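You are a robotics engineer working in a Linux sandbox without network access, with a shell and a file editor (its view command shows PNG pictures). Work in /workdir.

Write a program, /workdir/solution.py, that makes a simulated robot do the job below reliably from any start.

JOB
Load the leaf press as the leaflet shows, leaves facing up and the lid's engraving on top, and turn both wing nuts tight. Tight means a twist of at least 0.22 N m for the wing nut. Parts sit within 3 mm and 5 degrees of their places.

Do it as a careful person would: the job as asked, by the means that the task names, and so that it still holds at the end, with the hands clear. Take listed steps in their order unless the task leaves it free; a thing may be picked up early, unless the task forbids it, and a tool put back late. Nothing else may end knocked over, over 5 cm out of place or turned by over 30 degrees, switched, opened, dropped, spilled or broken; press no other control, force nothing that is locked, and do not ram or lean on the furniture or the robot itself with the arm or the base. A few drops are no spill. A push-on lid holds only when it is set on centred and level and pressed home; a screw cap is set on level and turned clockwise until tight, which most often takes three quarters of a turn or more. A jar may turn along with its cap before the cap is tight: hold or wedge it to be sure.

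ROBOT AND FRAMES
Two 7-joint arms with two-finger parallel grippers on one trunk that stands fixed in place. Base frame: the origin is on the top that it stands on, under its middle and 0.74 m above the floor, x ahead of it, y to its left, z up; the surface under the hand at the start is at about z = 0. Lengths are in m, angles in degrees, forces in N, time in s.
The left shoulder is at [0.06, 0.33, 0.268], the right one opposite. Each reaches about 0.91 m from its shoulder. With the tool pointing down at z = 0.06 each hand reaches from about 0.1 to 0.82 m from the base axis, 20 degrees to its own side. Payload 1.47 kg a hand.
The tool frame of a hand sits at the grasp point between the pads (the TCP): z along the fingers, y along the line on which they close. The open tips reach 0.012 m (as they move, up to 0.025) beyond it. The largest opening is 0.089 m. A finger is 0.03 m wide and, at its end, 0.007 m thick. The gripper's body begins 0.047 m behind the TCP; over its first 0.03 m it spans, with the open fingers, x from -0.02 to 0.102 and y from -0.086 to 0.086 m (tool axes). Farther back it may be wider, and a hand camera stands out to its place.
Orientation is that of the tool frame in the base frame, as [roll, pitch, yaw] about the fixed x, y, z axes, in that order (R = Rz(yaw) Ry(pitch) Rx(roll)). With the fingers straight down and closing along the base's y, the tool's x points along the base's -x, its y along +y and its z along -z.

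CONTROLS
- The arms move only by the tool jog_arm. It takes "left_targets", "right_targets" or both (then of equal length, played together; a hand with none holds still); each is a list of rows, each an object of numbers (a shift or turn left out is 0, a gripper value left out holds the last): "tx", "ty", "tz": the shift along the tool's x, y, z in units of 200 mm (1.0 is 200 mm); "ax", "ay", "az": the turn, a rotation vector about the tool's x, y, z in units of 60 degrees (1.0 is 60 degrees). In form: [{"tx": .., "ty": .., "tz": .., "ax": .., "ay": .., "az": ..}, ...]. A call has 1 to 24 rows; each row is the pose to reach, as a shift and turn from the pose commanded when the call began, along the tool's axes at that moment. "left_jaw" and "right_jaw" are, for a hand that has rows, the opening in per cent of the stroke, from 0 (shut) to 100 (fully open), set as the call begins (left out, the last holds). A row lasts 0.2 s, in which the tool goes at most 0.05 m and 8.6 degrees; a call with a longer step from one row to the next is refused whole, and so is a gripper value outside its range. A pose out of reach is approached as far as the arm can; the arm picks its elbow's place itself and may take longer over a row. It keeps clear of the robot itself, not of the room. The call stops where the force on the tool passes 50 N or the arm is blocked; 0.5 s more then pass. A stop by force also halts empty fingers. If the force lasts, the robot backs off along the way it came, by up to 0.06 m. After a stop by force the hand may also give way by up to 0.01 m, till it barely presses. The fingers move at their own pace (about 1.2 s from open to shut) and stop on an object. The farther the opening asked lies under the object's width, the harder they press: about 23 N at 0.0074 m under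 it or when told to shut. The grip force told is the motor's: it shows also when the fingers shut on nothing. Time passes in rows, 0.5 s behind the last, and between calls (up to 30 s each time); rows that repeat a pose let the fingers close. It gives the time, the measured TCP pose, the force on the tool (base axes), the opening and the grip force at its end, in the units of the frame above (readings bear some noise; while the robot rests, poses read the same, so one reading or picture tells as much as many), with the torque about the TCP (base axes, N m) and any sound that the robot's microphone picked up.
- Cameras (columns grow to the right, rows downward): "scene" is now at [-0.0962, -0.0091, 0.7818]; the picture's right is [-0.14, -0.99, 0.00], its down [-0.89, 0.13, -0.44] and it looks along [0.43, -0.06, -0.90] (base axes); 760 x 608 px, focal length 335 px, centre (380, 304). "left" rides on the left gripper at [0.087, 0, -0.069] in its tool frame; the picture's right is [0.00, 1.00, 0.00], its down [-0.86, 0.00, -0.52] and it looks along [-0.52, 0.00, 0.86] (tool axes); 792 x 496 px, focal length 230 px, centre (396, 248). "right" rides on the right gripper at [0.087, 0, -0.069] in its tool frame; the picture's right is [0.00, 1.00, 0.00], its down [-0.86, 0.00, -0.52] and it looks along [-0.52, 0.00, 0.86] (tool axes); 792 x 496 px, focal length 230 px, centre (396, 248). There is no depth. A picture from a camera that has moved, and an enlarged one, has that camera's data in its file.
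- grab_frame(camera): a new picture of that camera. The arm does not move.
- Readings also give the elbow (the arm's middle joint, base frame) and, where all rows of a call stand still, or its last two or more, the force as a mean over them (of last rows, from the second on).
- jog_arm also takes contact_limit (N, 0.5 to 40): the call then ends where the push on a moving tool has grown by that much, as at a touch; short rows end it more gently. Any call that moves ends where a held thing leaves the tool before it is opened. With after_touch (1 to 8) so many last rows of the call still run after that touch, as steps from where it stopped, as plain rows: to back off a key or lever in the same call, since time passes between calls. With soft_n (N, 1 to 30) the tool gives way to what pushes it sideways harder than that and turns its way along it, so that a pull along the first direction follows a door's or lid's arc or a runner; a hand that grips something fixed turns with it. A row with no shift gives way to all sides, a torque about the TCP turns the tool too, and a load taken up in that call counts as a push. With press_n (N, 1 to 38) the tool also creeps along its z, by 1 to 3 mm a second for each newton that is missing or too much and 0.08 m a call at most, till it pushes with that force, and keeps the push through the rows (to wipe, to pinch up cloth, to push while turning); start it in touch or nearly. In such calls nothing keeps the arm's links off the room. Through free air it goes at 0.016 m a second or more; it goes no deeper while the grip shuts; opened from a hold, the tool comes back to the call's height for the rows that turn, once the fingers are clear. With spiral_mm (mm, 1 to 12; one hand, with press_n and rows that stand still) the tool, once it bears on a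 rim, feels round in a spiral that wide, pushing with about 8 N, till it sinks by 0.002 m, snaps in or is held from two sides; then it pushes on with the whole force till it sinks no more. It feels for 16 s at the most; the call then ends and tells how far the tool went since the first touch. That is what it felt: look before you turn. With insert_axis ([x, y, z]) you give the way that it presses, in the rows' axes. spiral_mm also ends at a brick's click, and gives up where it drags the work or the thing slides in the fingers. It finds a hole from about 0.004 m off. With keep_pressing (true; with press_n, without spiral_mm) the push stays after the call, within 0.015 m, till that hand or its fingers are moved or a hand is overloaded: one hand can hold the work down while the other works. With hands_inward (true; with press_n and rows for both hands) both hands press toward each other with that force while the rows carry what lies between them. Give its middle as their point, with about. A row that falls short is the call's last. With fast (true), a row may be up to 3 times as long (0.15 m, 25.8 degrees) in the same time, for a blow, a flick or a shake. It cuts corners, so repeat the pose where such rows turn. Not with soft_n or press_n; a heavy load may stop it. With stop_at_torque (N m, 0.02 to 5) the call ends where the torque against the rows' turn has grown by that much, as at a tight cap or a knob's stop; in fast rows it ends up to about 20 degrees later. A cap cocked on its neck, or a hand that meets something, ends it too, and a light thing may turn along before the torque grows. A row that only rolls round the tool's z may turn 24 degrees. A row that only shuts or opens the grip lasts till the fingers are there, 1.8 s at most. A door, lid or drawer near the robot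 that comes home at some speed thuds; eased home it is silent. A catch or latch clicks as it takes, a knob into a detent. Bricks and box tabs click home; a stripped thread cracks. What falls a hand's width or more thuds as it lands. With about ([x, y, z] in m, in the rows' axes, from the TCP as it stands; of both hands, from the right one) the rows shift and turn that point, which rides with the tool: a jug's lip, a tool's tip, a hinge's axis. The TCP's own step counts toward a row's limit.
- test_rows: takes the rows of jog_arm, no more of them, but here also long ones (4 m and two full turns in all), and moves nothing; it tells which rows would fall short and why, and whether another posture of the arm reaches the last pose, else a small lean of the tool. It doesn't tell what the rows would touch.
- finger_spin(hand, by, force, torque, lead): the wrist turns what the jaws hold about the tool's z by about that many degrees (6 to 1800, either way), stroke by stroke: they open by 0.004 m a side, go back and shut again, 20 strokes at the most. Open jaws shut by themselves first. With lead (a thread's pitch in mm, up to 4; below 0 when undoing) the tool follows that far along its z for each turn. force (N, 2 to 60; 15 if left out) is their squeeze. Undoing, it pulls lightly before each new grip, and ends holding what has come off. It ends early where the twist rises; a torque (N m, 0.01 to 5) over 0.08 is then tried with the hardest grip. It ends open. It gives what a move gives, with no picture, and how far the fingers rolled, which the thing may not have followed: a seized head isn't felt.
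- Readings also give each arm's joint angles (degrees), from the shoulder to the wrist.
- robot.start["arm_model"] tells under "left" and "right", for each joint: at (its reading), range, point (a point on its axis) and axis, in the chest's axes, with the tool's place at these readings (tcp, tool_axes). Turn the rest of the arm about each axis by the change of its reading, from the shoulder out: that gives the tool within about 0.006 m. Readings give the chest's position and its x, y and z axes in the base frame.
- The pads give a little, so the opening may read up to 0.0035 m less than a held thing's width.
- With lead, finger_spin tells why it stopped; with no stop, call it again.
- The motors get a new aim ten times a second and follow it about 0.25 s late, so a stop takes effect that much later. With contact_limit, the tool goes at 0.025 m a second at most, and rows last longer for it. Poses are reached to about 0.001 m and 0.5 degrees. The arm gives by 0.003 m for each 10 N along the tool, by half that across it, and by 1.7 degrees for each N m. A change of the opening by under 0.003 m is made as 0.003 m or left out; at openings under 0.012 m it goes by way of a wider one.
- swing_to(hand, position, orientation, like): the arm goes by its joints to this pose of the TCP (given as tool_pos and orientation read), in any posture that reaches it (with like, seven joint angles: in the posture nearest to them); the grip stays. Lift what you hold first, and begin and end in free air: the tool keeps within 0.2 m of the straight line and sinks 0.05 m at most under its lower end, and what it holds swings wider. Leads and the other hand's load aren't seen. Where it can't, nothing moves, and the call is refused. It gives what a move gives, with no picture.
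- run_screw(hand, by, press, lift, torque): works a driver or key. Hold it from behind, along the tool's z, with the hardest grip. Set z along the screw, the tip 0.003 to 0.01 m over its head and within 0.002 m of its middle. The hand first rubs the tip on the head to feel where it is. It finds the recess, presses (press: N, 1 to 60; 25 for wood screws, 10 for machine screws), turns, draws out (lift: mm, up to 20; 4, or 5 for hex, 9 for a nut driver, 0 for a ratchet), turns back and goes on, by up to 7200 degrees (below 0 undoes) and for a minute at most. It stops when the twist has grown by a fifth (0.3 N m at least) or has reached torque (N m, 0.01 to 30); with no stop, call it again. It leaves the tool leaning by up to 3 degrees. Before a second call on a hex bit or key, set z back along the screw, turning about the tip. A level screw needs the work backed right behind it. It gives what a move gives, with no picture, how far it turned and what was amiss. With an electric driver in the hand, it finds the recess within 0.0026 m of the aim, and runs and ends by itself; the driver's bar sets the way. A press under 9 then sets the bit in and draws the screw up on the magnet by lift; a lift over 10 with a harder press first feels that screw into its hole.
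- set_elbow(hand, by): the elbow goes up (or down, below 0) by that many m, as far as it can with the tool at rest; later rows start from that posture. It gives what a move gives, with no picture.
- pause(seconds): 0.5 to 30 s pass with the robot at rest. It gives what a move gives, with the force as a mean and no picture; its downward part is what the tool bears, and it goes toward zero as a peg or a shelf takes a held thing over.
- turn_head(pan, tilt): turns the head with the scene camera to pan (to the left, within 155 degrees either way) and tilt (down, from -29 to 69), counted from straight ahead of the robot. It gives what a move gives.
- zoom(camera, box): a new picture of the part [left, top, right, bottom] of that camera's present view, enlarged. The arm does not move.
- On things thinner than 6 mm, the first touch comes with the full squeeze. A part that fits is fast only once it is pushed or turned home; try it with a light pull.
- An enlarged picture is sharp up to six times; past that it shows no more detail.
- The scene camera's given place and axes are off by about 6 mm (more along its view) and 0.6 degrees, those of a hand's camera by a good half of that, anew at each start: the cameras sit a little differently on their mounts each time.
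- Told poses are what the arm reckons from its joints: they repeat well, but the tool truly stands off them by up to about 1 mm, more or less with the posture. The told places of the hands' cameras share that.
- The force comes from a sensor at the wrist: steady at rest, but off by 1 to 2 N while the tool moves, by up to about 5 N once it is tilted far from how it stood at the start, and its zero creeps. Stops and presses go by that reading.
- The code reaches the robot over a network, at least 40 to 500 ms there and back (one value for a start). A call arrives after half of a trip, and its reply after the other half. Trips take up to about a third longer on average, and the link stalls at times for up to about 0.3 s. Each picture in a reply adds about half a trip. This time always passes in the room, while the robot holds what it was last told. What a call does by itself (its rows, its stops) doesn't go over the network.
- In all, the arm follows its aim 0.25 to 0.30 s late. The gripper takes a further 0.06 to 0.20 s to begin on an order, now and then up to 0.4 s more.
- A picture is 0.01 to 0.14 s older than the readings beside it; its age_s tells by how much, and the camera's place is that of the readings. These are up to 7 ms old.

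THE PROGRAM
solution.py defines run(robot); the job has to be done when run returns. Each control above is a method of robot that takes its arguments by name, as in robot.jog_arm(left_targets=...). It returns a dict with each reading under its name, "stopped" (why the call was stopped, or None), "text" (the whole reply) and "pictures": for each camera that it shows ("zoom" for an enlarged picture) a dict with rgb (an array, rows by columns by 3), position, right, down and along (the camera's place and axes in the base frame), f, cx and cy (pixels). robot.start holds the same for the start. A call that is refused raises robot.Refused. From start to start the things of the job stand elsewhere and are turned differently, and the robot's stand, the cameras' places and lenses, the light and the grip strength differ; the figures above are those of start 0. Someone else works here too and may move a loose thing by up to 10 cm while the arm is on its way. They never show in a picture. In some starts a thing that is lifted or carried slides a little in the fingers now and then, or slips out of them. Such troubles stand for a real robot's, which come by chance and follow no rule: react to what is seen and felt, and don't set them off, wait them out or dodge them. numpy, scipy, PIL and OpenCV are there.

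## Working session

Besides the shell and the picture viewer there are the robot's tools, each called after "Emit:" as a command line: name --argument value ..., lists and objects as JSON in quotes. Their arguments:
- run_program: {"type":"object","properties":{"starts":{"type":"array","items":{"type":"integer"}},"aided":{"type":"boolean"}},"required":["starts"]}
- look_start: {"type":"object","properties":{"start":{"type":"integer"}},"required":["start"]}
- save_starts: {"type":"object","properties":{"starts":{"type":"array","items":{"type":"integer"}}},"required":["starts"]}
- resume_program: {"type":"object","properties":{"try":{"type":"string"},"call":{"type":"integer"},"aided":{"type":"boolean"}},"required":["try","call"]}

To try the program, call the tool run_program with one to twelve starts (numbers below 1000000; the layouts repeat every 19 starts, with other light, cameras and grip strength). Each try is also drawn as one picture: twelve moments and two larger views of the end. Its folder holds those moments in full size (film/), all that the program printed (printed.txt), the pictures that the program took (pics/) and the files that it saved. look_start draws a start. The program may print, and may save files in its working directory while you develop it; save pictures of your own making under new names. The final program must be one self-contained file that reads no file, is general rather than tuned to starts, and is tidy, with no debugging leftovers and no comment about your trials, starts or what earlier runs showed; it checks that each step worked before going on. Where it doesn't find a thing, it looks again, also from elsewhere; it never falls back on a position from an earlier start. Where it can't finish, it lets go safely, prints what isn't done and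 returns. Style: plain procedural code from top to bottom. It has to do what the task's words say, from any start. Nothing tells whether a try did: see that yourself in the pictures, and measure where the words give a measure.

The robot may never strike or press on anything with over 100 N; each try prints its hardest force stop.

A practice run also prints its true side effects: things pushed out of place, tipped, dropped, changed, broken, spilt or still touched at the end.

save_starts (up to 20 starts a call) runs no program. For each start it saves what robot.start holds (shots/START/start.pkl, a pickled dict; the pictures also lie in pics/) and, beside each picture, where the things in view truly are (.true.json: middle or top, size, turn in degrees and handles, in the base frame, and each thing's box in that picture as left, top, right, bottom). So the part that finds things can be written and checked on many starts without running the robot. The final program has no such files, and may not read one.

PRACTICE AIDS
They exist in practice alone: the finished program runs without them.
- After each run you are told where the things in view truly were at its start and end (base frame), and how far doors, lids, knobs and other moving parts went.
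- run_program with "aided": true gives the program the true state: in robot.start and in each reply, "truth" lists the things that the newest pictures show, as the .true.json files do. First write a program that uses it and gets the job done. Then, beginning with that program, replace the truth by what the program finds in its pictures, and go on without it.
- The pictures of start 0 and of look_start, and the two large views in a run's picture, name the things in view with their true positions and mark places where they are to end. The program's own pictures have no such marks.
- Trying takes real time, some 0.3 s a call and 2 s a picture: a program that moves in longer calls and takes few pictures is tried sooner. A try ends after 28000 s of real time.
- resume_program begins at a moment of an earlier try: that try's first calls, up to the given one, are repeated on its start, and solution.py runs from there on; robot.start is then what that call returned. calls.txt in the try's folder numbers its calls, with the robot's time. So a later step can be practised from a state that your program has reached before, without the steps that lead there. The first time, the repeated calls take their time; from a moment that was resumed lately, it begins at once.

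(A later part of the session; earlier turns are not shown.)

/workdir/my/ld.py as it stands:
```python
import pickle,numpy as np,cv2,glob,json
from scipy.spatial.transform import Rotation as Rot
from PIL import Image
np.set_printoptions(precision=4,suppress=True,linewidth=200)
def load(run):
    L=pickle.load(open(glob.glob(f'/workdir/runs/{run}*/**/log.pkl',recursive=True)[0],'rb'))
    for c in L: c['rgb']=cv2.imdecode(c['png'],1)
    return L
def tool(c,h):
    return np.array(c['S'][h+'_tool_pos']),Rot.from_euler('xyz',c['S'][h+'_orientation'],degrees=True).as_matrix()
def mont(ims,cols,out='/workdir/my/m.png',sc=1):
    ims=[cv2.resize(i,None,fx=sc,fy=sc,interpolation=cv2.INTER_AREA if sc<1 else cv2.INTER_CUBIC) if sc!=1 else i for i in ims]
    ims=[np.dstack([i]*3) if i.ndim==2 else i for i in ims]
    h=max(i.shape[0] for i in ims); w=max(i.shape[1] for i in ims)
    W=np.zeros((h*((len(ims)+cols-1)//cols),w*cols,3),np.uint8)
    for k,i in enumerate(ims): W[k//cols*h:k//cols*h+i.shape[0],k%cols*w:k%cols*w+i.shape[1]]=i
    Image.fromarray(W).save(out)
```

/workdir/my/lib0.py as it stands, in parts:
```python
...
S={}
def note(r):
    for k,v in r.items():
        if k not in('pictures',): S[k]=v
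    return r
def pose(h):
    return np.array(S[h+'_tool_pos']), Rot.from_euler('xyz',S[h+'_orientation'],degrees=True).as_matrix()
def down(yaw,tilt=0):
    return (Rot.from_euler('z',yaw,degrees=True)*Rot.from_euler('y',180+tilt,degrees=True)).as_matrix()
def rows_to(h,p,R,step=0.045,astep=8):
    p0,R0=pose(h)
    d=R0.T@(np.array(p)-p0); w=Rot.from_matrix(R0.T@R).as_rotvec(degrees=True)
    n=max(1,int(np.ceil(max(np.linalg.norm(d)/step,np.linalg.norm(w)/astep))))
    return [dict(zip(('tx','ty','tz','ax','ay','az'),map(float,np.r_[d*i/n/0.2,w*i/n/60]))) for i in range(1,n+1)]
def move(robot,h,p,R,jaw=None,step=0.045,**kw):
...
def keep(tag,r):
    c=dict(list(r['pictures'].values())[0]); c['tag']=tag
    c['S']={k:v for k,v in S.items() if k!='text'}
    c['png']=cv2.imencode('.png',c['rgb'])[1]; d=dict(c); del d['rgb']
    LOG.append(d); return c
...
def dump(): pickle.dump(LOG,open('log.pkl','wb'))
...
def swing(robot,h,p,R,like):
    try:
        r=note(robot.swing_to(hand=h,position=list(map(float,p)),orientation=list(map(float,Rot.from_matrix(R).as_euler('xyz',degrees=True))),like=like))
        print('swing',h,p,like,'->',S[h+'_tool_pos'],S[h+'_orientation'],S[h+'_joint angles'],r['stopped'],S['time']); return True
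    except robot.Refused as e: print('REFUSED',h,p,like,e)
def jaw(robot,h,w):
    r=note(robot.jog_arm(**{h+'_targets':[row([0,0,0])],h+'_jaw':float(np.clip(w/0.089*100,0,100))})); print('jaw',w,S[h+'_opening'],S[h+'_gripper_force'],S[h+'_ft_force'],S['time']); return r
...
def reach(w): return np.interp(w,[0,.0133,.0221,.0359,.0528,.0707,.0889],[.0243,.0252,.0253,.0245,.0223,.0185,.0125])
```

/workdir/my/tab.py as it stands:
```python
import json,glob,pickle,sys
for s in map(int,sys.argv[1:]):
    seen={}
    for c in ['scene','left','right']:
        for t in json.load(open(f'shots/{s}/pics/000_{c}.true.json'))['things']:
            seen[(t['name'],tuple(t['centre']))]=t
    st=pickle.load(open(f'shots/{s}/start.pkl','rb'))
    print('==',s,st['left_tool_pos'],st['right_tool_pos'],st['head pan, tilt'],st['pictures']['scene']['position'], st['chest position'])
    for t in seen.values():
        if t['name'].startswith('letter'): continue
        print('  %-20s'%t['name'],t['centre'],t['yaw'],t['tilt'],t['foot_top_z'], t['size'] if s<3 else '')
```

View /workdir/start0/pics/000_scene.png

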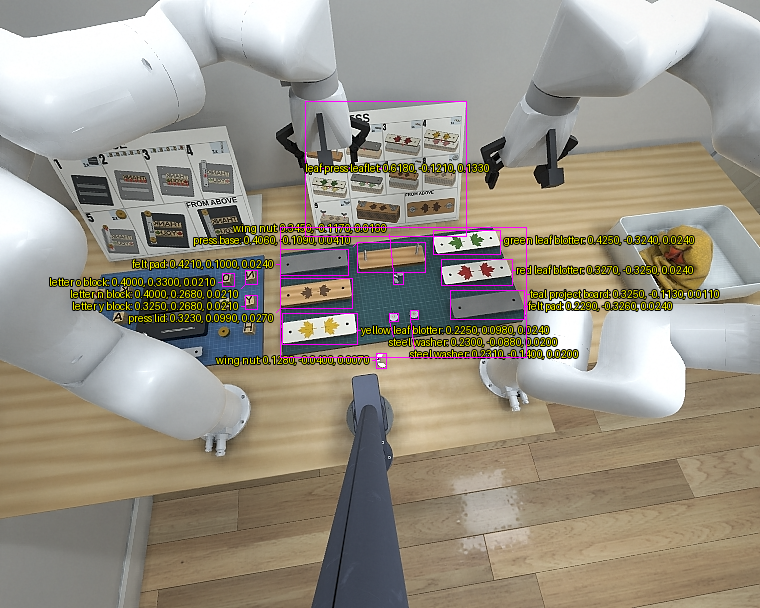

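```bash
cd /workdir; python my/tab.py 0 1 2 3 4 5 6 7 8 9 10 11 12 13 14 15 16 17 18 | grep -v -e laundry -e towel -e sock | grep -e == -e nut -e base -e board -e leaflet; ls runs/006_start0; cat runs/006_start0/printed.txt | cut -c1-260
```

```text
== 0 [0.4624, 0.0151, 0.3075] [0.3616, -0.3387, 0.3129] [-8.1, 64.0] [-0.0962 -0.0091  0.7818] [-0.0, -0.0001, 0.268]
  press base           [0.406, -0.109, 0.041] 90.0 0 [0.009, 0.073] [0.18, 0.054, 0.064]
  wing nut             [0.345, -0.117, 0.016] -36.0 90 [0.009, 0.023] [0.036, 0.014, 0.019]
  wing nut             [0.128, -0.04, 0.007] 7.0 90 [0.0, 0.014] [0.036, 0.014, 0.019]
  leaf press leaflet   [0.618, -0.121, 0.133] -91.0 0 [0.0, 0.265] [0.42, 0.193, 0.265]
  teal project board   [0.325, -0.113, 0.011] -89.0 0 [0.0, 0.021] [0.615, 0.3, 0.021]
== 1 [0.4622, -0.0228, 0.3439] [0.322, -0.483, 0.2562] [-22.4, 61.6] [-0.0976 -0.0258  0.7845] [0.0, 0.0001, 0.2683]
  press base           [0.322, -0.189, 0.041] -90.0 0 [0.009, 0.073] [0.18, 0.054, 0.064]
  wing nut             [0.395, -0.166, 0.016] 127.0 90 [0.009, 0.023] [0.036, 0.014, 0.019]
  wing nut             [0.181, -0.278, 0.016] -25.0 90 [0.009, 0.023] [0.036, 0.014, 0.019]
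  leaf press leaflet   [0.589, -0.23, 0.133] -88.0 0 [0.0, 0.265] [0.42, 0.193, 0.265]
  teal project board   [0.312, -0.189, 0.011] -90.0 0 [0.0, 0.021] [0.615, 0.3, 0.021]
== 2 [0.4628, -0.0018, 0.2883] [0.4135, -0.4894, 0.3006] [-1.4, 64.8] [-0.0965 -0.0015  0.7809] [-0.0002, 0.0002, 0.2681]
  press base           [0.117, -0.138, 0.032] 80.0 0 [0.0, 0.064] [0.18, 0.054, 0.064]
  wing nut             [0.466, 0.015, 0.016] -177.0 90 [0.009, 0.023] [0.036, 0.014, 0.019]
  wing nut             [0.483, -0.061, 0.008] 15.0 95 [-0.005, 0.021] [0.036, 0.014, 0.019]
  leaf press leaflet   [0.614, -0.075, 0.133] -90.0 0 [0.0, 0.265] [0.42, 0.193, 0.265]
  teal project board   [0.325, -0.075, 0.011] -90.0 0 [0.0, 0.021] [0.615, 0.3, 0.021]
== 3 [0.4621, -0.0237, 0.324] [0.3959, -0.4659, 0.345] [-30.4, 62.1] [-0.1022 -0.0338  0.784 ] [0.0001, 0.0001, 0.268]
  press base           [0.392, -0.175, 0.041] 168.0 0 [0.009, 0.073] 
  wing nut             [0.244, -0.162, 0.016] -142.0 90 [0.009, 0.023] 
  wing nut             [0.134, -0.031, 0.007] -32.0 90 [0.0, 0.014] 
  leaf press leaflet   [0.604, -0.19, 0.133] -91.0 0 [0.0, 0.265] 
  teal project board   [0.308, -0.228, 0.011] -88.0 0 [0.0, 0.021] 
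== 4 [0.4626, -0.0186, 0.2511] [0.4011, -0.3526, 0.2837] [-7.9, 61.9] [-0.0935 -0.0093  0.7842] [0.0001, -0.0001, 0.2679]
  press base           [0.409, -0.11, 0.041] -173.0 0 [0.009, 0.073] 
  wing nut             [0.383, -0.002, 0.016] -31.0 90 [0.009, 0.023] 
  wing nut             [0.134, -0.095, 0.007] -85.0 90 [0.0, 0.014] 
  leaf press leaflet   [0.614, -0.075, 0.133] -90.0 0 [0.0, 0.265] 
  teal project board   [0.345, -0.089, 0.011] -90.0 0 [0.0, 0.021] 
== 5 [0.4859, -0.0756, 0.2266] [0.4136, -0.5037, 0.3482] [-24.2, 60.5] [-0.0971 -0.0283  0.7859] [-0.0001, -0.0, 0.2679]
  press base           [0.321, -0.209, 0.041] -97.0 0 [0.009, 0.073] 
  wing nut             [0.255, -0.117, 0.016] 113.0 90 [0.009, 0.023] 
  wing nut             [0.474, -0.167, 0.008] -172.0 85 [-0.006, 0.022] 
  leaf press leaflet   [0.618, -0.196, 0.133] -89.0 0 [0.0, 0.265] 
  teal project board   [0.312, -0.207, 0.011] -97.0 0 [0.0, 0.021] 
== 6 [0.4626, 0.0074, 0.3049] [0.4749, -0.3657, 0.2686] [-13.9, 63.6] [-0.0969 -0.0156  0.7822] [-0.0001, -0.0001, 0.2679]
  press base           [0.374, -0.071, 0.041] 28.0 0 [0.009, 0.073] 
  wing nut             [0.139, 0.055, 0.007] 40.0 90 [0.0, 0.014] 
  wing nut             [0.153, -0.031, 0.007] 9.0 90 [0.0, 0.014] 
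  leaf press leaflet   [0.606, -0.123, 0.133] -91.0 0 [0.0, 0.265] 
  teal project board   [0.325, -0.075, 0.011] -90.0 0 [0.0, 0.021] 
== 7 [0.3892, 0.0437, 0.2791] [0.3744, -0.2717, 0.3206] [-7.4, 62.3] [-0.0939 -0.0086  0.7837] [-0.0, -0.0, 0.268]
  press base           [0.408, -0.125, 0.041] 164.0 0 [0.009, 0.073] 
  wing nut             [0.135, -0.036, 0.007] -167.0 90 [0.0, 0.014] 
  wing nut             [0.16, 0.125, 0.007] -78.0 90 [0.0, 0.014] 
  teal project board   [0.325, -0.075, 0.011] -90.0 0 [0.0, 0.021] 
  leaf press leaflet   [0.617, -0.113, 0.133] -89.0 0 [0.0, 0.265] 
== 8 [0.4624, -0.0163, 0.2779] [0.4064, -0.4954, 0.3036] [-12.1, 60.2] [-0.0922 -0.0145  0.7863] [-0.0, -0.0001, 0.2678]
  press base           [0.363, -0.124, 0.041] -98.0 0 [0.009, 0.073] 
  wing nut             [0.168, -0.214, 0.01] -30.0 112 [-0.005, 0.024] 
  wing nut             [0.467, -0.165, 0.015] -115.0 117 [0.004, 0.025] 
  leaf press leaflet   [0.61, -0.067, 0.133] -91.0 0 [0.0, 0.265] 
  teal project board   [0.322, -0.131, 0.011] -86.0 0 [0.0, 0.021] 
== 9 [0.4619, -0.0299, 0.3458] [0.397, -0.5033, 0.3314] [-9.2, 62.8] [-0.0948 -0.0107  0.7832] [-0.0, -0.0002, 0.2681]
  press base           [0.361, -0.146, 0.041] 178.0 0 [0.009, 0.073] 
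  wing nut             [0.151, 0.045, 0.007] -4.0 90 [0.0, 0.014] 
  wing nut             [0.486, -0.114, 0.007] 118.0 128 [-0.004, 0.018] 
  leaf press leaflet   [0.614, -0.125, 0.133] -90.0 0 [0.0, 0.265] 
  teal project board   [0.325, -0.125, 0.011] -90.0 0 [0.0, 0.021] 
== 10 [0.4605, 0.0495, 0.2639] [0.2487, -0.6832, 0.3082] [-15.4, 59.7] [-0.0926 -0.0186  0.7869] [0.0001, 0.0, 0.268]
  press base           [0.391, -0.127, 0.041] 156.0 0 [0.009, 0.073] 
  wing nut             [0.412, -0.004, 0.016] -61.0 90 [0.009, 0.023] 
  wing nut             [0.297, 0.002, 0.016] 46.0 90 [0.009, 0.023] 
  leaf press leaflet   [0.618, -0.12, 0.133] -90.0 0 [0.0, 0.265] 
  teal project board   [0.332, -0.083, 0.011] -92.0 0 [0.0, 0.021] 
== 11 [0.4616, 0.0313, 0.3041] [0.4289, -0.4149, 0.2735] [-26.6, 59.6] [-0.0973 -0.0313  0.787 ] [0.0, -0.0001, 0.2681]
  press base           [0.354, -0.076, 0.041] 75.0 0 [0.009, 0.073] 
  wing nut             [0.132, -0.001, 0.007] 121.0 90 [0.0, 0.014] 
  wing nut             [0.45, -0.02, 0.016] 95.0 90 [0.009, 0.023] 
  leaf press leaflet   [0.591, -0.044, 0.133] -90.0 0 [0.0, 0.265] 
  teal project board   [0.321, -0.092, 0.011] -89.0 0 [0.0, 0.021] 
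== 12 [0.4626, -0.0258, 0.3103] [0.4079, -0.3691, 0.2784] [-9.0, 61.8] [-0.0935 -0.0105  0.7844] [-0.0, 0.0001, 0.2679]
  press base           [0.404, -0.135, 0.041] -22.0 0 [0.009, 0.073] 
  wing nut             [0.148, -0.063, 0.007] 174.0 90 [0.0, 0.014] 
  wing nut             [0.139, -0.161, 0.007] -35.0 90 [0.0, 0.014] 
  leaf press leaflet   [0.613, -0.12, 0.133] -90.0 0 [0.0, 0.265] 
  teal project board   [0.334, -0.097, 0.011] -90.0 0 [0.0, 0.021] 
== 13 [0.4626, 0.0005, 0.3492] [0.4298, -0.4751, 0.2515] [-11.8, 62.0] [-0.0944 -0.0138  0.7841] [0.0001, -0.0001, 0.2681]
  press base           [0.401, -0.124, 0.041] 46.0 0 [0.009, 0.073] 
  wing nut             [0.154, -0.022, 0.007] 114.0 90 [0.0, 0.014] 
  wing nut             [0.152, -0.272, 0.007] -108.0 90 [0.0, 0.014] 
  leaf press leaflet   [0.613, -0.044, 0.133] -88.0 0 [0.0, 0.265] 
  teal project board   [0.334, -0.114, 0.011] -90.0 0 [0.0, 0.021] 
== 14 [0.4555, -0.0803, 0.2821] [0.3539, -0.5173, 0.357] [-14.8, 61.8] [-0.0949 -0.0173  0.7844] [-0.0, 0.0, 0.268]
  press base           [0.339, -0.107, 0.041] -90.0 0 [0.009, 0.073] 
  wing nut             [0.465, -0.164, 0.016] 49.0 90 [0.009, 0.023] 
  wing nut             [0.171, -0.306, 0.008] -69.0 138 [-0.003, 0.02] 
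  leaf press leaflet   [0.614, -0.075, 0.133] -90.0 0 [0.0, 0.265] 
  teal project board   [0.329, -0.107, 0.011] -90.0 0 [0.0, 0.021] 
== 15 [0.4625, 0.018, 0.3396] [0.4147, -0.4879, 0.2623] [-6.8, 61.5] [-0.0928 -0.008   0.7847] [0.0, 0.0002, 0.268]
  press base           [0.376, -0.162, 0.041] -172.0 0 [0.009, 0.073] 
  wing nut             [0.375, -0.015, 0.016] -20.0 90 [0.009, 0.023] 
  wing nut             [0.365, -0.049, 0.016] 178.0 90 [0.009, 0.023] 
  leaf press leaflet   [0.62, -0.091, 0.133] -89.0 0 [0.0, 0.265] 
  teal project board   [0.316, -0.109, 0.011] -96.0 0 [0.0, 0.021] 
== 16 [0.4626, 0.0191, 0.3401] [0.4244, -0.48, 0.263] [-17.8, 55.8] [-0.0889 -0.0228  0.7918] [-0.0001, 0.0, 0.268]
  press base           [0.121, -0.133, 0.032] 85.0 0 [0.0, 0.064] 
  wing nut             [0.491, -0.195, 0.006] 70.0 117 [-0.005, 0.016] 
  wing nut             [0.392, -0.108, 0.016] 24.0 90 [0.009, 0.023] 
  leaf press leaflet   [0.614, -0.075, 0.133] -90.0 0 [0.0, 0.265] 
  teal project board   [0.325, -0.075, 0.011] -90.0 0 [0.0, 0.021] 
== 17 [0.4563, -0.0809, 0.2685] [0.0681, -0.7304, 0.332] [-23.7, 58.8] [-0.0949 -0.0286  0.7879] [-0.0001, -0.0001, 0.268]
  press base           [0.4, -0.261, 0.041] -45.0 0 [0.009, 0.073] 
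  wing nut             [0.144, -0.451, 0.007] 143.0 90 [0.0, 0.014] 
  wing nut             [0.143, -0.515, 0.007] -31.0 90 [0.0, 0.014] 
  leaf press leaflet   [0.619, -0.274, 0.133] -91.0 0 [0.0, 0.265] 
  teal project board   [0.347, -0.283, 0.011] -89.0 0 [0.0, 0.021] 
== 18 [0.3867, -0.0599, 0.3175] [0.3875, -0.4672, 0.328] [-22.6, 63.5] [-0.0999 -0.0251  0.7823] [0.0001, -0.0, 0.2679]
  press base           [0.349, -0.153, 0.041] 152.0 0 [0.009, 0.073] 
  wing nut             [0.309, -0.26, 0.016] -66.0 90 [0.009, 0.023] 
  wing nut             [0.109, -0.231, 0.007] -140.0 90 [0.0, 0.014] 
  leaf press leaflet   [0.561, -0.141, 0.133] -89.0 0 [0.0, 0.265] 
  teal project board   [0.281, -0.176, 0.011] -91.0 0 [0.0, 0.021] 
calls.txt
film
film.png
log.pkl
pics
printed.txt
solution.py
[([0.345, -0.117, 0.016], -36.0, 90, [0.009, 0.023]), ([0.128, -0.04, 0.007], 7.0, 90, [0.0, 0.014])]
swing right [0.3, -0.5, 0.3] [-35, -30, 0, 130, 0, 80, -120] -> [0.3003, -0.4996, 0.2999] [-179.9, -0.2, 90.1] [-28.5, -36.7, -5.1, 137.2, -3.0, 79.5, -122.2] None 2.6
swing left [0.2, -0.04, 0.2] [70, -10, 0, 130, 0, 60, -15] -> [0.1999, -0.04, 0.2001] [-179.8, 0.0, -83.2] [72.0, -12.3, -2.5, 134.8, -0.9, 57.5, -13.1] None 5.9
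move left [ 0.1292 -0.0494  0.11  ] -> [0.1293, -0.0496, 0.1103] [179.7, 0.1, -82.9] [75.4, -4.9, 4.1, 143.9, 0.9, 41.2, -4.1] [0.5, 0.4, 0.5] 0.046 None []
move left [ 0.1292 -0.0494  0.06  ] -> [0.1294, -0.0497, 0.0599] [-179.9, 0.0, -83.0] [74.9, 2.5, 4.8, 146.0, -0.7, 31.5, -2.7] [0.3, -0.1, 0.6] 0.046 None []
move left [ 0.1292 -0.0494  0.0272] -> [0.1288, -0.05, 0.0271] [-179.8, 0.0, -83.0] [74.7, 8.2, 4.9, 146.5, -2.0, 25.3, -1.7] [0.1, -0.3, 0.5] 0.046 None []
move left [ 0.1292 -0.0494  0.0192] -> [0.1285, -0.0494, 0.0234] [-179.9, 0.0, -83.0] [74.6, 8.8, 4.9, 146.7, -2.1, 24.5, -1.6] [0.2, 0.5, 0.8] 0.046 stopped in row 6 (left hand): the force on the tool changed by as much as was asked; the commanded pose now li
[0.1289, -0.0494, 0.0245] [0.1, 0.2, 0.6]
jaw 0 0.0356 23.3 [0.0, 0.5, 0.1] 13.3
[([0.345, -0.117, 0.016], -36.0, 90, [0.009, 0.023]), ([0.127, -0.04, 0.007], 6.0, 90, [0.0, 0.014])]
move left [ 0.1292 -0.0494  0.13  ] -> [0.1293, -0.049, 0.1305] [179.9, 0.0, -83.1] [73.1, -7.7, 6.4, 142.9, 1.4, 44.8, -4.5] [0.4, -0.1, 0.8] 0.0356 None []
[([0.345, -0.117, 0.016], -36.0, 90, [0.009, 0.023]), ([0.128, -0.039, 0.113], 6.0, 90, [0.106, 0.119])] 0.0356
move left [ 0.29 -0.11  0.1 ] -> [0.2894, -0.109, 0.1001] [179.9, 0.0, -82.6] [62.5, 14.7, -0.1, 121.0, 0.1, 44.3, -20.3] [0.0, 0.1, 0.4] 0.0356 None []
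move left [ 0.29 -0.11  0.04] -> [0.2911, -0.1105, 0.0403] [180.0, -0.2, -83.1] [64.9, 21.9, -2.7, 122.5, 1.8, 35.4, -22.1] [0.3, 0.0, -0.3] 0.0356 None []
move left [ 0.29 -0.11  0.03] -> [0.2897, -0.1102, 0.0336] [180.0, -0.2, -83.1] [64.9, 22.7, -2.5, 122.7, 1.8, 34.4, -22.0] [0.1, -0.4, 0.8] 0.0356 stopped in row 9 (left hand): the force on the tool changed by as much as was asked; the commanded pose now lies
jaw 0.046 0.0455 0.0 [0.0, -0.2, 0.7] 22.8
move left [ 0.29 -0.11  0.1 ] -> [0.2891, -0.1098, 0.1001] [-179.9, 0.3, -83.1] [64.8, 14.9, -2.3, 120.7, 0.5, 44.6, -20.9] [0.2, 0.2, 0.4] 0.0455 None []
[([0.346, -0.119, 0.016], -36.0, 90, [0.004, 0.027]), ([0.29, -0.1, 0.016], 6.0, 90, [0.004, 0.027])]
move left [ 0.291  -0.1094  0.119 ] -> [0.2909, -0.1096, 0.119] [180.0, -0.2, -83.6] [64.3, 12.8, -2.1, 120.1, 0.8, 46.9, -21.9] [-0.3, -0.1, 0.3] 0.0455 None []
move left [ 0.291  -0.1094  0.069 ] -> [0.2913, -0.1097, 0.0693] [-179.9, 0.3, -84.1] [63.8, 18.4, -1.5, 121.7, 0.4, 40.2, -22.1] [0.0, -0.2, -0.1] 0.0455 None []
move left [ 0.291  -0.1094  0.0362] -> [0.2908, -0.1092, 0.0359] [180.0, -0.2, -84.1] [63.2, 22.4, -1.0, 122.7, 0.8, 34.7, -22.4] [-0.4, 0.1, 0.5] 0.0455 None []
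move left [ 0.291  -0.1094  0.0282] -> [0.291, -0.1095, 0.0324] [180.0, -0.2, -84.1] [63.2, 22.9, -0.9, 122.7, 0.8, 34.3, -22.4] [-0.1, 0.2, 0.5] 0.0455 stopped in row 6 (left hand): the force on the tool changed by as much as was asked; the commanded pose now
[0.2911, -0.1097, 0.0333] [0.1, -0.1, 0.4]
jaw 0 0.0348 22.3 [-0.4, -0.2, 0.9] 35.0
[([0.346, -0.119, 0.016], -36.0, 90, [0.004, 0.027]), ([0.29, -0.1, 0.016], 6.0, 90, [0.004, 0.027])]
move left [ 0.291  -0.1094  0.13  ] -> [0.291, -0.1092, 0.1308] [179.9, 0.1, -84.1] [62.4, 11.8, -0.1, 119.2, 0.1, 49.1, -22.0] [0.0, 0.3, -0.1] 0.0348 None []
[([0.346, -0.119, 0.016], -36.0, 90, [0.004, 0.027]), ([0.29, -0.1, 0.113], 6.0, 90, [0.101, 0.125])] 0.0348
every row is in reach
every row is in reach
every row is in reach
REFUSED left [0.32, 0.06, 0.2] [0, 10, 0, 150, 80, 80, 165] it found no way there; nothing moved
[([0.346, -0.119, 0.016], -36.0, 90, [0.004, 0.027]), ([0.29, -0.1, 0.113], 6.0, 90, [0.101, 0.124])]
move left [0.323 0.06  0.08 ] -> [0.3225, 0.0595, 0.0803] [179.7, -70.0, 90.5] [82.5, 48.7, -23.9, 93.0, -15.2, 103.3, 151.0] [0.9, 0.0, -0.1] 0.0348 None []
move left [0.323 0.06  0.05 ] -> [0.3228, 0.0606, 0.0594] [179.8, -70.0, 90.2] [82.0, 51.0, -23.3, 92.7, -14.6, 101.4, 151.6] [1.0, 0.0, 0.5] 0.0348 stopped in row 23 (left hand): the force on the tool changed by as much as was asked; the commanded pose now li
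[([0.346, -0.119, 0.016], -36.0, 90, [0.004, 0.027]), ([0.323, 0.074, 0.044], 164.0, 20, [0.031, 0.057])]
jaw 0.05 0.0497 0.0 [1.1, -0.2, -0.1] 49.4
move left [0.323 0.07  0.12 ] -> [0.3234, 0.0701, 0.1199] [179.9, -69.9, 90.2] [83.5, 42.5, -25.2, 96.6, -17.5, 105.3, 149.8] [1.0, 0.1, 0.3] 0.0497 None []
[([0.346, -0.119, 0.016], -36.0, 90, [0.004, 0.027]), ([0.323, 0.07, 0.043], 161.0, 0, [0.033, 0.052])]
```

```bash
cd /workdir; cat my/lib0.py > solution.py; cat >> solution.py <<'EOF'
def align(robot,h,p,R,tol=.0004):
    for i in range(6):
        q,Q=pose(h); e=np.array(p)-q; a=Rot.from_matrix(R@Q.T).as_rotvec(degrees=True)
        if np.linalg.norm(e[:2])<tol and abs(a[2])<.2 and abs(e[2])<.002: return
        move(robot,h,p,R)
def vert(robot,h,z,step=.045,**kw):
    p,R=pose(h); return move(robot,h,[p[0],p[1],z],R,step=step,**kw)
def truth(robot,h,names):
    r=robot.grab_frame(camera=h); keep(h,r)
    print([(t['name'],t['centre'],t['yaw'],t['tilt']) for t in r['truth'] if any(n in t['name'] for n in names)])
def run(robot):
    note(robot.start)
    swing(robot,'right',[.3,-.5,.3],down(-90),[-35,-30,0,130,0,80,-120])
    swing(robot,'left',[.3,.33,.3],down(90),[0,-30,0,130,0,80,-90])
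    B=np.array([.406,-.109]); z=.024
    for h,xy,top,th in (('right',(.229,-.326),.027,.006),('right',(.327,-.3255),.026,.005),('left',(.225,.098),.026,.005),('right',(.425,-.324),.026,.005),('left',(.421,.100),.027,.006),('left',(.323,.099),.033,.012)):
        yaw=-90 if h=='right' else 90
        off=np.zeros(2)
        if xy[0]<.24 and h=='right': off=np.array([0,-.045])
        g=np.array(xy)+off
        R=down(yaw+1)
        move(robot,h,[*g,.13],R,jaw=75); move(robot,h,[*g,.07],R); align(robot,h,[*g,.07],R)
        zt=.019+reach(.054)
        vert(robot,h,zt); jaw(robot,h,0); pg=pose(h)[0]; off=pg[:2]-xy; off[0]=0
        vert(robot,h,.12); truth(robot,h,['felt','blotter','lid'])
        hang=zt-.021
        R=down(yaw); align(robot,h,[*(B+off),.073+hang+.004],R) if move(robot,h,[*(B+off),.12],R) else 0
        truth(robot,h,['felt','blotter','lid','base'])
        r=vert(robot,h,.073+hang-.008,step=.002,contact_limit=3)
        if r['stopped']: print('HIT'); dump(); return
        r=vert(robot,h,z+hang-.002,step=.003,contact_limit=3)
        print(pose(h)[0][2]-hang,z); z+=th
        jaw(robot,h,.068); vert(robot,h,.13); truth(robot,h,['felt','blotter','lid','base'])
        move(robot,h,[.33,-.42 if h=='right' else .22,.18],down(yaw))
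    h='right'; R=down(-90)
    for xy,b in(((.2305,-.140),(.406,-.179)),((.2297,-.088),(.406,-.039))):
        move(robot,h,[*xy,.12],R,jaw=38); move(robot,h,[*xy,.07],R); align(robot,h,[*xy,.07],R)
        zt=.0175+reach(.022); vert(robot,h,zt); jaw(robot,h,0); off=pose(h)[0][:2]-xy; off[0]=0; hang=zt-.018
        vert(robot,h,.13); truth(robot,h,['washer'])
        move(robot,h,[*(b+off),.13],R); align(robot,h,[*(b+off),.073+hang+.004],R); truth(robot,h,['washer','base'])
        r=vert(robot,h,.063+hang-.002,step=.001,contact_limit=3); print(pose(h)[0][2]-hang)
        jaw(robot,h,.034); vert(robot,h,.13); truth(robot,h,['washer','base'])
    dump()
EOF
```

```text
(no output)
```

Emit:
run_program --starts '[0]' --aided true

```text
start 0: the program ran to its end; ended at 23 s after 19 calls; force stops 0; side effects: press felt1 is still touched; picture: runs/007_start0/film.png
truly, at the start (base frame, m): press base middle [0.406, -0.109, 0.041], turned 90.0 degrees; felt pad middle [0.421, 0.1, 0.024], turned -89.0 degrees; red leaf blotter middle [0.327, -0.325, 0.024], turned -89.0 degrees; yellow leaf blotter middle [0.225, 0.098, 0.024], turned -89.0 degrees; green leaf blotter middle [0.425, -0.324, 0.024], turned -89.0 degrees; felt pad middle [0.229, -0.326, 0.024], turned -89.0 degrees; press lid middle [0.323, 0.099, 0.027], turned -89.0 degrees; steel washer middle [0.23, -0.088, 0.02], turned -89.0 degrees; steel washer middle [0.231, -0.14, 0.02], turned -89.0 degrees; wing nut middle [0.345, -0.117, 0.016], turned -36.0 degrees; wing nut middle [0.128, -0.04, 0.007], turned 7.0 degrees; leaf press leaflet middle [0.618, -0.121, 0.133], turned -91.0 degrees; teal project board middle [0.325, -0.113, 0.011], turned -89.0 degrees; letter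 n block middle [0.4, 0.268, 0.021], turned -84.0 degrees; letter y block middle [0.325, 0.268, 0.021], turned -84.0 degrees; letter o block middle [0.4, 0.33, 0.021], turned -95.0 degrees
truly, at the end (base frame, m): press base middle [0.406, -0.109, 0.041], turned 90.0 degrees; felt pad middle [0.421, 0.1, 0.024], turned -89.0 degrees; red leaf blotter middle [0.327, -0.325, 0.024], turned -89.0 degrees; yellow leaf blotter middle [0.225, 0.098, 0.024], turned -89.0 degrees; green leaf blotter middle [0.425, -0.324, 0.024], turned -89.0 degrees; felt pad middle [0.407, -0.108, 0.076], turned -90.0 degrees; press lid middle [0.323, 0.099, 0.027], turned -89.0 degrees; steel washer middle [0.23, -0.088, 0.02], turned -89.0 degrees; steel washer middle [0.231, -0.14, 0.02], turned -89.0 degrees; wing nut middle [0.346, -0.119, 0.016], turned -36.0 degrees; wing nut middle [0.128, -0.04, 0.007], turned 7.0 degrees; teal project board middle [0.325, -0.113, 0.011], turned -89.0 degrees; leaf press leaflet middle [0.618, -0.121, 0.133], turned -91.0 degrees; green leaf block middle [0.325, 0.33, 0.021], turned -84.0 degrees; thumb nut middle [0.25, 0.33, 0.017], turned 90.0 degrees; letter y block middle [0.325, 0.268, 0.021], turned -84.0 degrees
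-0.371  0.07 ] -> [0.2286, -0.3714, 0.0699] [180.0, -0.2, 90.9] [25.2, -81.4, -62.9, 180.9, -62.9, 80.9, -64.9] [-0.2, 0.0, 0.1] 0.0668 None []
move right [ 0.229 -0.371  0.07 ] -> [0.2288, -0.3712, 0.071] [179.9, -0.2, 91.4] [25.3, -81.7, -62.6, 180.8, -62.6, 81.2, -65.4] [0.1, -0.1, 0.1] 0.0668 None []
move right [ 0.229 -0.371  0.07 ] -> [0.229, -0.3703, 0.07] [-180.0, 0.4, 90.9] [25.9, -81.0, -62.4, 181.0, -62.8, 80.7, -64.1] [0.3, 0.1, 0.3] 0.0668 None []
move right [ 0.229 -0.371  0.07 ] -> [0.2287, -0.3716, 0.0697] [179.9, -0.2, 90.9] [25.2, -81.4, -62.9, 180.9, -62.9, 80.8, -65.0] [-0.1, 0.0, 0.2] 0.0668 None []
move right [ 0.2287 -0.3716  0.041 ] -> [0.2293, -0.3714, 0.041] [179.9, -0.3, 90.9] [29.6, -94.4, -82.7, 181.1, -82.4, 94.0, -60.2] [0.6, -0.4, -0.1] 0.0668 None []
jaw 0 0.0411 20.4 [0.1, -0.7, 1.5] 15.9
move right [ 0.2292 -0.371   0.12  ] -> [0.2289, -0.3714, 0.1192] [-180.0, 0.1, 91.0] [41.3, -99.3, -55.6, 174.2, -56.6, 102.6, -54.7] [0.1, 0.1, -0.1] 0.0411 None []
[('felt pad', [0.421, 0.1, 0.024], -89.0, 0), ('red leaf blotter', [0.327, -0.325, 0.024], -89.0, 0), ('yellow leaf blotter', [0.225, 0.098, 0.024], -89.0, 0), ('green leaf blotter', [0.425, -0.324, 0.024], -89.0, 0), ('felt pad', [0.229, -0.326, 0.102], -89.0, 1), ('press lid', [0.323, 0.099, 0.027], -89.0, 0)]
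move right [ 0.406 -0.154  0.12 ] -> [0.4065, -0.1542, 0.1207] [179.9, -0.2, 90.2] [115.6, -58.3, -79.9, 137.7, -61.1, 73.0, -18.3] [-0.1, 0.0, 0.3] 0.0408 None []
move right [ 0.406 -0.154  0.097] -> [0.4056, -0.1539, 0.0969] [-179.7, -0.2, 89.9] [117.1, -58.1, -84.1, 138.6, -63.5, 70.1, -17.3] [0.3, -0.1, 0.1] 0.0408 None []
move right [ 0.406 -0.154  0.097] -> [0.4057, -0.1542, 0.0973] [179.8, -0.1, 89.9] [116.8, -57.9, -83.9, 138.9, -63.9, 69.9, -17.1] [-0.1, 0.1, -0.1] 0.0408 None []
[('press base', [0.406, -0.109, 0.041], 90.0, 0), ('felt pad', [0.421, 0.1, 0.024], -89.0, 0), ('red leaf blotter', [0.327, -0.325, 0.024], -89.0, 0), ('yellow leaf blotter', [0.225, 0.098, 0.024], -89.0, 0), ('green leaf blotter', [0.425, -0.324, 0.024], -89.0, 0), ('felt pad', [0.406, -0.108, 0.08], -90.0, 1), ('press lid', [0.323, 0.099, 0.027], -89.0, 0)]
move right [ 0.4057 -0.1542  0.085 ] -> [0.4062, -0.1544, 0.0933] [179.8, -0.1, 90.0] [117.1, -57.9, -84.7, 139.0, -64.3, 69.3, -17.1] [-0.6, -1.0, 0.8] 0.0408 stopped in row 5 (right hand): the force on the tool changed by as much as was asked; the commanded pose now lies on the row's line, as far along as the tool got []
HIT
```

```bash
cd /workdir/my; python -c "
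from ld import *
L=load('007'); mont([c['rgb'] for c in L],2)"; cut -c1-230 ../runs/007_start0/printed.txt | head -8
```

```text
swing right [0.3, -0.5, 0.3] [-35, -30, 0, 130, 0, 80, -120] -> [0.3003, -0.4996, 0.2999] [-179.9, -0.2, 90.1] [-28.5, -36.7, -5.1, 137.2, -3.0, 79.5, -122.2] None 2.6
swing left [0.3, 0.33, 0.3] [0, -30, 0, 130, 0, 80, -90] -> [0.3, 0.3303, 0.2994] [179.9, -0.1, -90.1] [1.1, -48.3, -0.8, 143.8, -0.6, 84.6, -89.5] None 4.6
move right [ 0.229 -0.371  0.13 ] -> [0.2295, -0.3717, 0.1295] [179.7, 0.1, 90.5] [-19.0, -67.5, 6.4, 178.8, 6.4, 68.4, -109.3] [-0.1, 0.1, 0.6] 0.0668 None []
move right [ 0.229 -0.371  0.07 ] -> [0.2293, -0.3706, 0.0704] [-179.8, -0.3, 90.9] [23.7, -77.5, -60.1, 181.0, -59.9, 77.0, -66.4] [-0.4, 0.1, 0.4] 0.0668 None []
move right [ 0.229 -0.371  0.07 ] -> [0.2293, -0.3717, 0.0698] [-179.9, 0.1, 91.2] [25.1, -79.8, -62.0, 180.9, -62.2, 79.5, -65.3] [-0.3, 0.0, 0.4] 0.0668 None []
move right [ 0.229 -0.371  0.07 ] -> [0.2289, -0.3702, 0.0697] [-180.0, 0.4, 90.9] [26.0, -81.1, -62.4, 181.0, -62.9, 80.9, -64.0] [0.3, -0.2, 0.1] 0.0668 None []
move right [ 0.229 -0.371  0.07 ] -> [0.2286, -0.3714, 0.0699] [180.0, -0.2, 90.9] [25.2, -81.4, -62.9, 180.9, -62.9, 80.9, -64.9] [-0.2, 0.0, 0.1] 0.0668 None []
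move right [ 0.229 -0.371  0.07 ] -> [0.2288, -0.3712, 0.071] [179.9, -0.2, 91.4] [25.3, -81.7, -62.6, 180.8, -62.6, 81.2, -65.4] [0.1, -0.1, 0.1] 0.0668 None []
```

View /workdir/my/m.png

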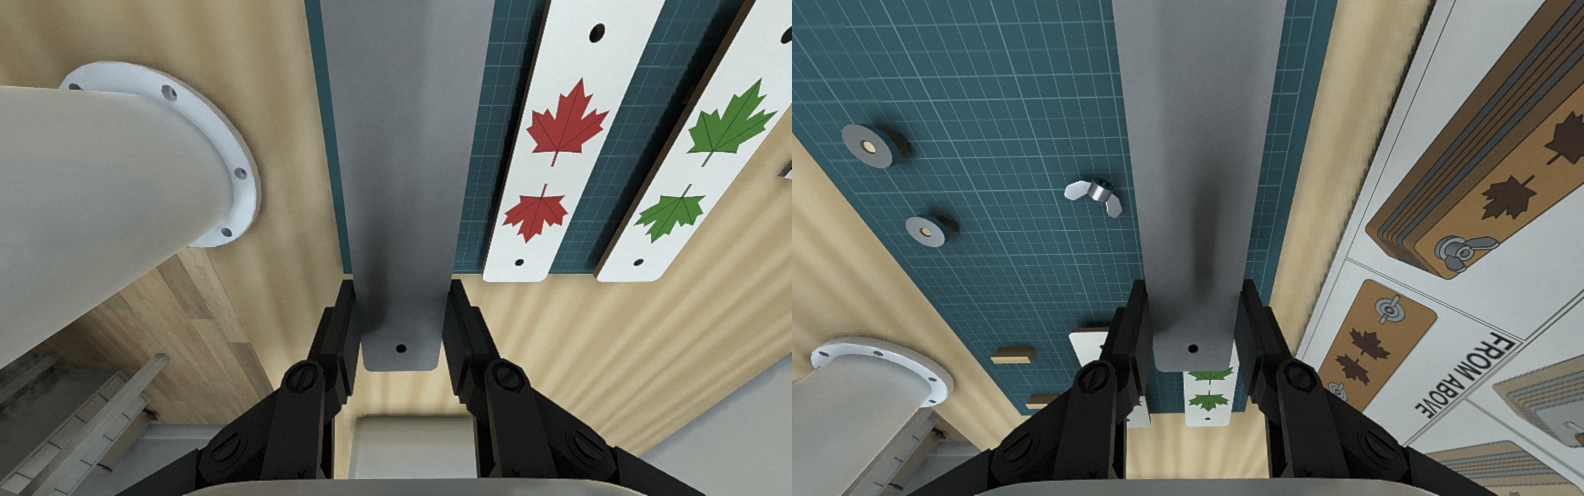

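```bash
cd /workdir; cat my/lib0.py > solution.py; cat >> solution.py <<'EOF'
def qmove(robot,h,p,R,step=.045,**kw):
    rows=rows_to(h,p,R,step)
    return note(robot.jog_arm(**{h+'_targets':rows[:24]},**kw))
def align(robot,h,p,R,tol=.0004):
    for i in range(6):
        q,Q=pose(h); e=np.array(p)-q; a=Rot.from_matrix(R@Q.T).as_rotvec(degrees=True)
        if np.linalg.norm(e[:2])<tol and abs(a[2])<.2 and abs(e[2])<.002: return
        qmove(robot,h,p,R)
def vert(robot,h,z,step=.045,**kw):
    p,R=pose(h); return qmove(robot,h,[p[0],p[1],z],R,step=step,**kw)
def truth(robot,h,names):
    r=robot.grab_frame(camera=h); keep(h,r)
    print([(t['name'],t['centre'],t['yaw'],t['tilt']) for t in r['truth'] if any(n in t['name'] for n in names)])
def seat(robot,h,b,R,hang,scan=False):
    offs=[(0,0),(0,-1),(-1,0),(0,1),(1,0),(-1,-1),(1,-1),(1,1),(-1,1),(0,-2),(-2,0),(2,0),(0,2)]
    if scan: offs=[(0,k*.6) for k in range(-5,6)]+[(k*.6,-.6) for k in range(-5,6)]
    for o in offs:
        align(robot,h,[*(b+np.array(o)*1e-3),.073+hang+.003],R); p0=pose(h)[0]
        r=vert(robot,h,.073+hang-.007,step=.001,contact_limit=3); p=pose(h)[0]
        print('try',o,((p0[:2]-b)*1e3).round(1),((p[:2]-b)*1e3).round(1),S[h+'_orientation'],'depth',round((.073+hang-p[2])*1e3,1),S[h+'_ft_force'],bool(r['stopped']))
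        if not r['stopped'] and not scan: return True
        vert(robot,h,.073+hang+.003)
def run(robot):
    note(robot.start)
    swing(robot,'right',[.3,-.5,.3],down(-90),[-35,-30,0,130,0,80,-120])
    swing(robot,'left',[.3,.33,.3],down(90),[0,-30,0,130,0,80,-90])
    B=np.array([.406,-.109]); z=.024
    for k,(h,xy,top,th) in enumerate((('right',(.229,-.326),.027,.006),('right',(.327,-.3255),.026,.005),('left',(.225,.098),.026,.005),('right',(.425,-.324),.026,.005),('left',(.421,.100),.027,.006),('left',(.323,.099),.033,.012))):
        yaw=-90 if h=='right' else 90
        off=np.zeros(2)
        if xy[0]<.24 and h=='right': off=np.array([0.0007,-.04])
        g=np.array(xy)+off
        R=down(yaw+1)
        qmove(robot,h,[*g,.13],R,**{h+'_jaw':75}); qmove(robot,h,[*g,.07],R); align(robot,h,[*g,.07],R)
        zt=.019+reach(.054)
        vert(robot,h,zt)
        for w in ((.053,.0495) if th==.006 else (.052,)): jaw(robot,h,w)
        pg=pose(h)[0]; off=pg[:2]-xy; off[0]=0
        vert(robot,h,.12); truth(robot,h,['felt','blotter','lid'])
        hang=zt-.021
        R=down(yaw); qmove(robot,h,[*(B+off),.12],R)
        if k==1: seat(robot,h,B+off,R,hang,True)
        if not seat(robot,h,B+off,R,hang): dump(); return
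        r=vert(robot,h,z+hang-.002,step=.003,contact_limit=3)
        print('seated',pose(h)[0][2]-hang,z,S[h+'_ft_force'],r['stopped']); z+=th
        jaw(robot,h,.068); vert(robot,h,.13); truth(robot,h,['felt','blotter','lid','base'])
        swing(robot,h,[.33,-.42 if h=='right' else .22,.18],down(yaw),[0,-10,0,130,0,60,-90])
    h='right'; R=down(-90)
    for xy,b in(((.2305,-.140),(.406,-.179)),((.2297,-.088),(.406,-.039))):
        qmove(robot,h,[*xy,.12],R,**{h+'_jaw':38}); qmove(robot,h,[*xy,.07],R); align(robot,h,[*xy,.07],R)
        zt=.0175+reach(.022); vert(robot,h,zt); jaw(robot,h,0); off=pose(h)[0][:2]-xy; off[0]=0; hang=zt-.018
        vert(robot,h,.13); truth(robot,h,['washer'])
        qmove(robot,h,[*(b+off),.13],R)
        if xy[1]<-.1: seat(robot,h,b+off,R,hang,True)
        seat(robot,h,b+off,R,hang)
        r=vert(robot,h,.063+hang-.002,step=.001,contact_limit=3); print(pose(h)[0][2]-hang)
        jaw(robot,h,.034); vert(robot,h,.13); truth(robot,h,['washer','base'])
    dump()
EOF
```

```text
(no output)
```

Emit:
run_program --starts '[0]' --aided true

```text
start 0: the program ran to its end; ended at 543 s after 499 calls; force stops 0; side effects: none; picture: runs/008_start0/film.png
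truly, at the start (base frame, m): press base middle [0.406, -0.109, 0.041], turned 90.0 degrees; felt pad middle [0.421, 0.1, 0.024], turned -89.0 degrees; red leaf blotter middle [0.327, -0.325, 0.024], turned -89.0 degrees; yellow leaf blotter middle [0.225, 0.098, 0.024], turned -89.0 degrees; green leaf blotter middle [0.425, -0.324, 0.024], turned -89.0 degrees; felt pad middle [0.229, -0.326, 0.024], turned -89.0 degrees; press lid middle [0.323, 0.099, 0.027], turned -89.0 degrees; steel washer middle [0.23, -0.088, 0.02], turned -89.0 degrees; steel washer middle [0.231, -0.14, 0.02], turned -89.0 degrees; wing nut middle [0.345, -0.117, 0.016], turned -36.0 degrees; wing nut middle [0.128, -0.04, 0.007], turned 7.0 degrees; leaf press leaflet middle [0.618, -0.121, 0.133], turned -91.0 degrees; teal project board middle [0.325, -0.113, 0.011], turned -89.0 degrees; letter n block middle [0.4, 0.268, 0.021], turned -84.0 degrees; letter y block middle [0.325, 0.268, 0.021], turned -84.0 degrees; letter o block middle [0.4, 0.33, 0.021], turned -95.0 degrees
truly, at the end (base frame, m): press base middle [0.406, -0.11, 0.041], turned 90.0 degrees; felt pad middle [0.405, -0.11, 0.048], turned -90.0 degrees; red leaf blotter middle [0.406, -0.109, 0.032], turned -90.0 degrees; yellow leaf blotter middle [0.406, -0.109, 0.037], turned -90.0 degrees; green leaf blotter middle [0.406, -0.109, 0.042], turned -90.0 degrees; felt pad middle [0.406, -0.11, 0.027], turned -90.0 degrees; press lid middle [0.405, -0.109, 0.057], turned -90.0 degrees; steel washer middle [0.406, -0.039, 0.065], turned -89.0 degrees; steel washer middle [0.406, -0.18, 0.065], turned -89.0 degrees; wing nut middle [0.346, -0.119, 0.016], turned -36.0 degrees; wing nut middle [0.128, -0.04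, 0.007], turned 7.0 degrees; teal project board middle [0.325, -0.113, 0.011], turned -89.0 degrees; letter y block middle [0.325, 0.268, 0.021], turned -84.0 degrees; letter n block middle [0.4, 0.268, 0.021], turned -84.0 degrees; letter h block middle [0.25, 0.268, 0.021], turned -95.0 degrees; green leaf block middle [0.325, 0.33, 0.021], turned -84.0 degrees
] False
try (0, 1.2) [0.2 1.1] [0.7 1.1] [179.9, 0.2, 90.1] depth 0.1 [0.1, 0.4, 0.8] True
try (0, 1.7999999999999998) [0.1 2.7] [0.3 2.1] [-179.6, 0.1, 90.1] depth 0.3 [0.1, -0.2, 0.8] True
try (0, 2.4) [-0.5  2. ] [-0.2  2.1] [179.8, -0.4, 90.1] depth 0.4 [-0.1, 0.3, 0.8] True
try (0, 3.0) [0.2 2.9] [0. 3.] [179.9, 0.1, 90.1] depth 0.3 [-0.2, -0.1, 0.8] True
try (-3.0, -0.6) [-2.8  0.2] [-2.8 -0.2] [-179.7, 0.0, 89.6] depth 0.2 [-0.3, 0.0, 0.9] True
try (-2.4, -0.6) [-2.4 -0.7] [-2.4 -0.6] [179.8, 0.1, 90.1] depth 0.2 [0.1, 0.2, 0.8] True
try (-1.7999999999999998, -0.6) [-1.6 -0.8] [-1.2 -0. ] [-179.8, 0.0, 90.1] depth 6.5 [0.7, 0.2, 0.4] False
try (-1.2, -0.6) [-1.  -0.8] [-1.5 -0.7] [-180.0, 0.3, 89.9] depth 6.9 [-0.1, 0.2, 0.3] False
try (-0.6, -0.6) [-0.3 -0.8] [-0.5 -0.4] [-180.0, -0.2, 89.9] depth 1.0 [-0.3, 0.2, 0.5] True
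try (0.0, -0.6) [ 0.9 -0.4] [ 0.6 -0.9] [179.9, -0.2, 90.0] depth 0.3 [0.1, 0.3, 0.2] True
try (0.6, -0.6) [ 0.6 -0.8] [ 0.8 -1. ] [180.0, -0.2, 90.0] depth 0.3 [0.0, 0.4, 0.8] True
try (1.2, -0.6) [ 1.4 -0.9] [ 1.5 -0.8] [-179.6, -0.3, 90.0] depth 0.4 [0.2, 0.1, 0.9] True
try (1.7999999999999998, -0.6) [ 1.7 -0.3] [ 2.2 -0.6] [-180.0, -0.2, 90.0] depth 0.1 [-0.3, 0.1, 0.7] True
try (2.4, -0.6) [ 2.5 -1. ] [ 2.3 -0.6] [-179.5, 0.2, 90.0] depth 0.4 [0.0, 0.1, 0.7] True
try (3.0, -0.6) [ 3.1 -1.1] [ 3.3 -1.2] [179.9, -0.2, 90.0] depth 0.5 [-0.4, 0.0, 0.5] True
try (0, 0) [0.3 0.1] [ 0.1 -0.5] [-179.8, -0.3, 89.9] depth 0.7 [-0.1, 0.2, 0.4] True
try (0, -1) [ 0.  -1.2] [-0.3 -1. ] [-179.8, 0.2, 90.0] depth 0.6 [0.2, 0.4, -0.1] True
try (-1, 0) [-0.9  0.1] [-1.2 -0.3] [-179.8, 0.2, 90.0] depth 7.5 [0.4, 0.2, 0.3] False
0.06210113636363637
jaw 0.034 0.0341 0.1 [-0.7, 0.6, 1.6] 503.1
[('press base', [0.406, -0.11, 0.041], 90.0, 0), ('steel washer', [0.23, -0.088, 0.02], -89.0, 0), ('steel washer', [0.406, -0.18, 0.065], -89.0, 0)]
jaw 0 0.0221 22.7 [0.3, 0.0, 0.1] 514.3
[('steel washer', [0.23, -0.088, 0.108], -89.0, 3), ('steel washer', [0.406, -0.18, 0.065], -89.0, 0)]
try (0, 0) [0.6 0.7] [0.9 0.8] [-180.0, 0.1, 90.2] depth 0.2 [0.0, 0.3, 0.7] True
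try (0, -1) [ 0.6 -0.6] [-0.1 -0.6] [179.9, -0.4, 90.2] depth 1.3 [-0.1, 0.3, 0.2] True
try (-1, 0) [-0.9  0.2] [-0.9 -0.3] [-180.0, 0.2, 90.2] depth 7.1 [0.1, 0.2, 0.3] False
0.06200113636363637
jaw 0.034 0.0341 0.1 [0.1, 0.1, 0.2] 541.9
[('press base', [0.406, -0.11, 0.041], 90.0, 0), ('steel washer', [0.406, -0.039, 0.065], -89.0, 0), ('steel washer', [0.406, -0.18, 0.065], -89.0, 0)]
```

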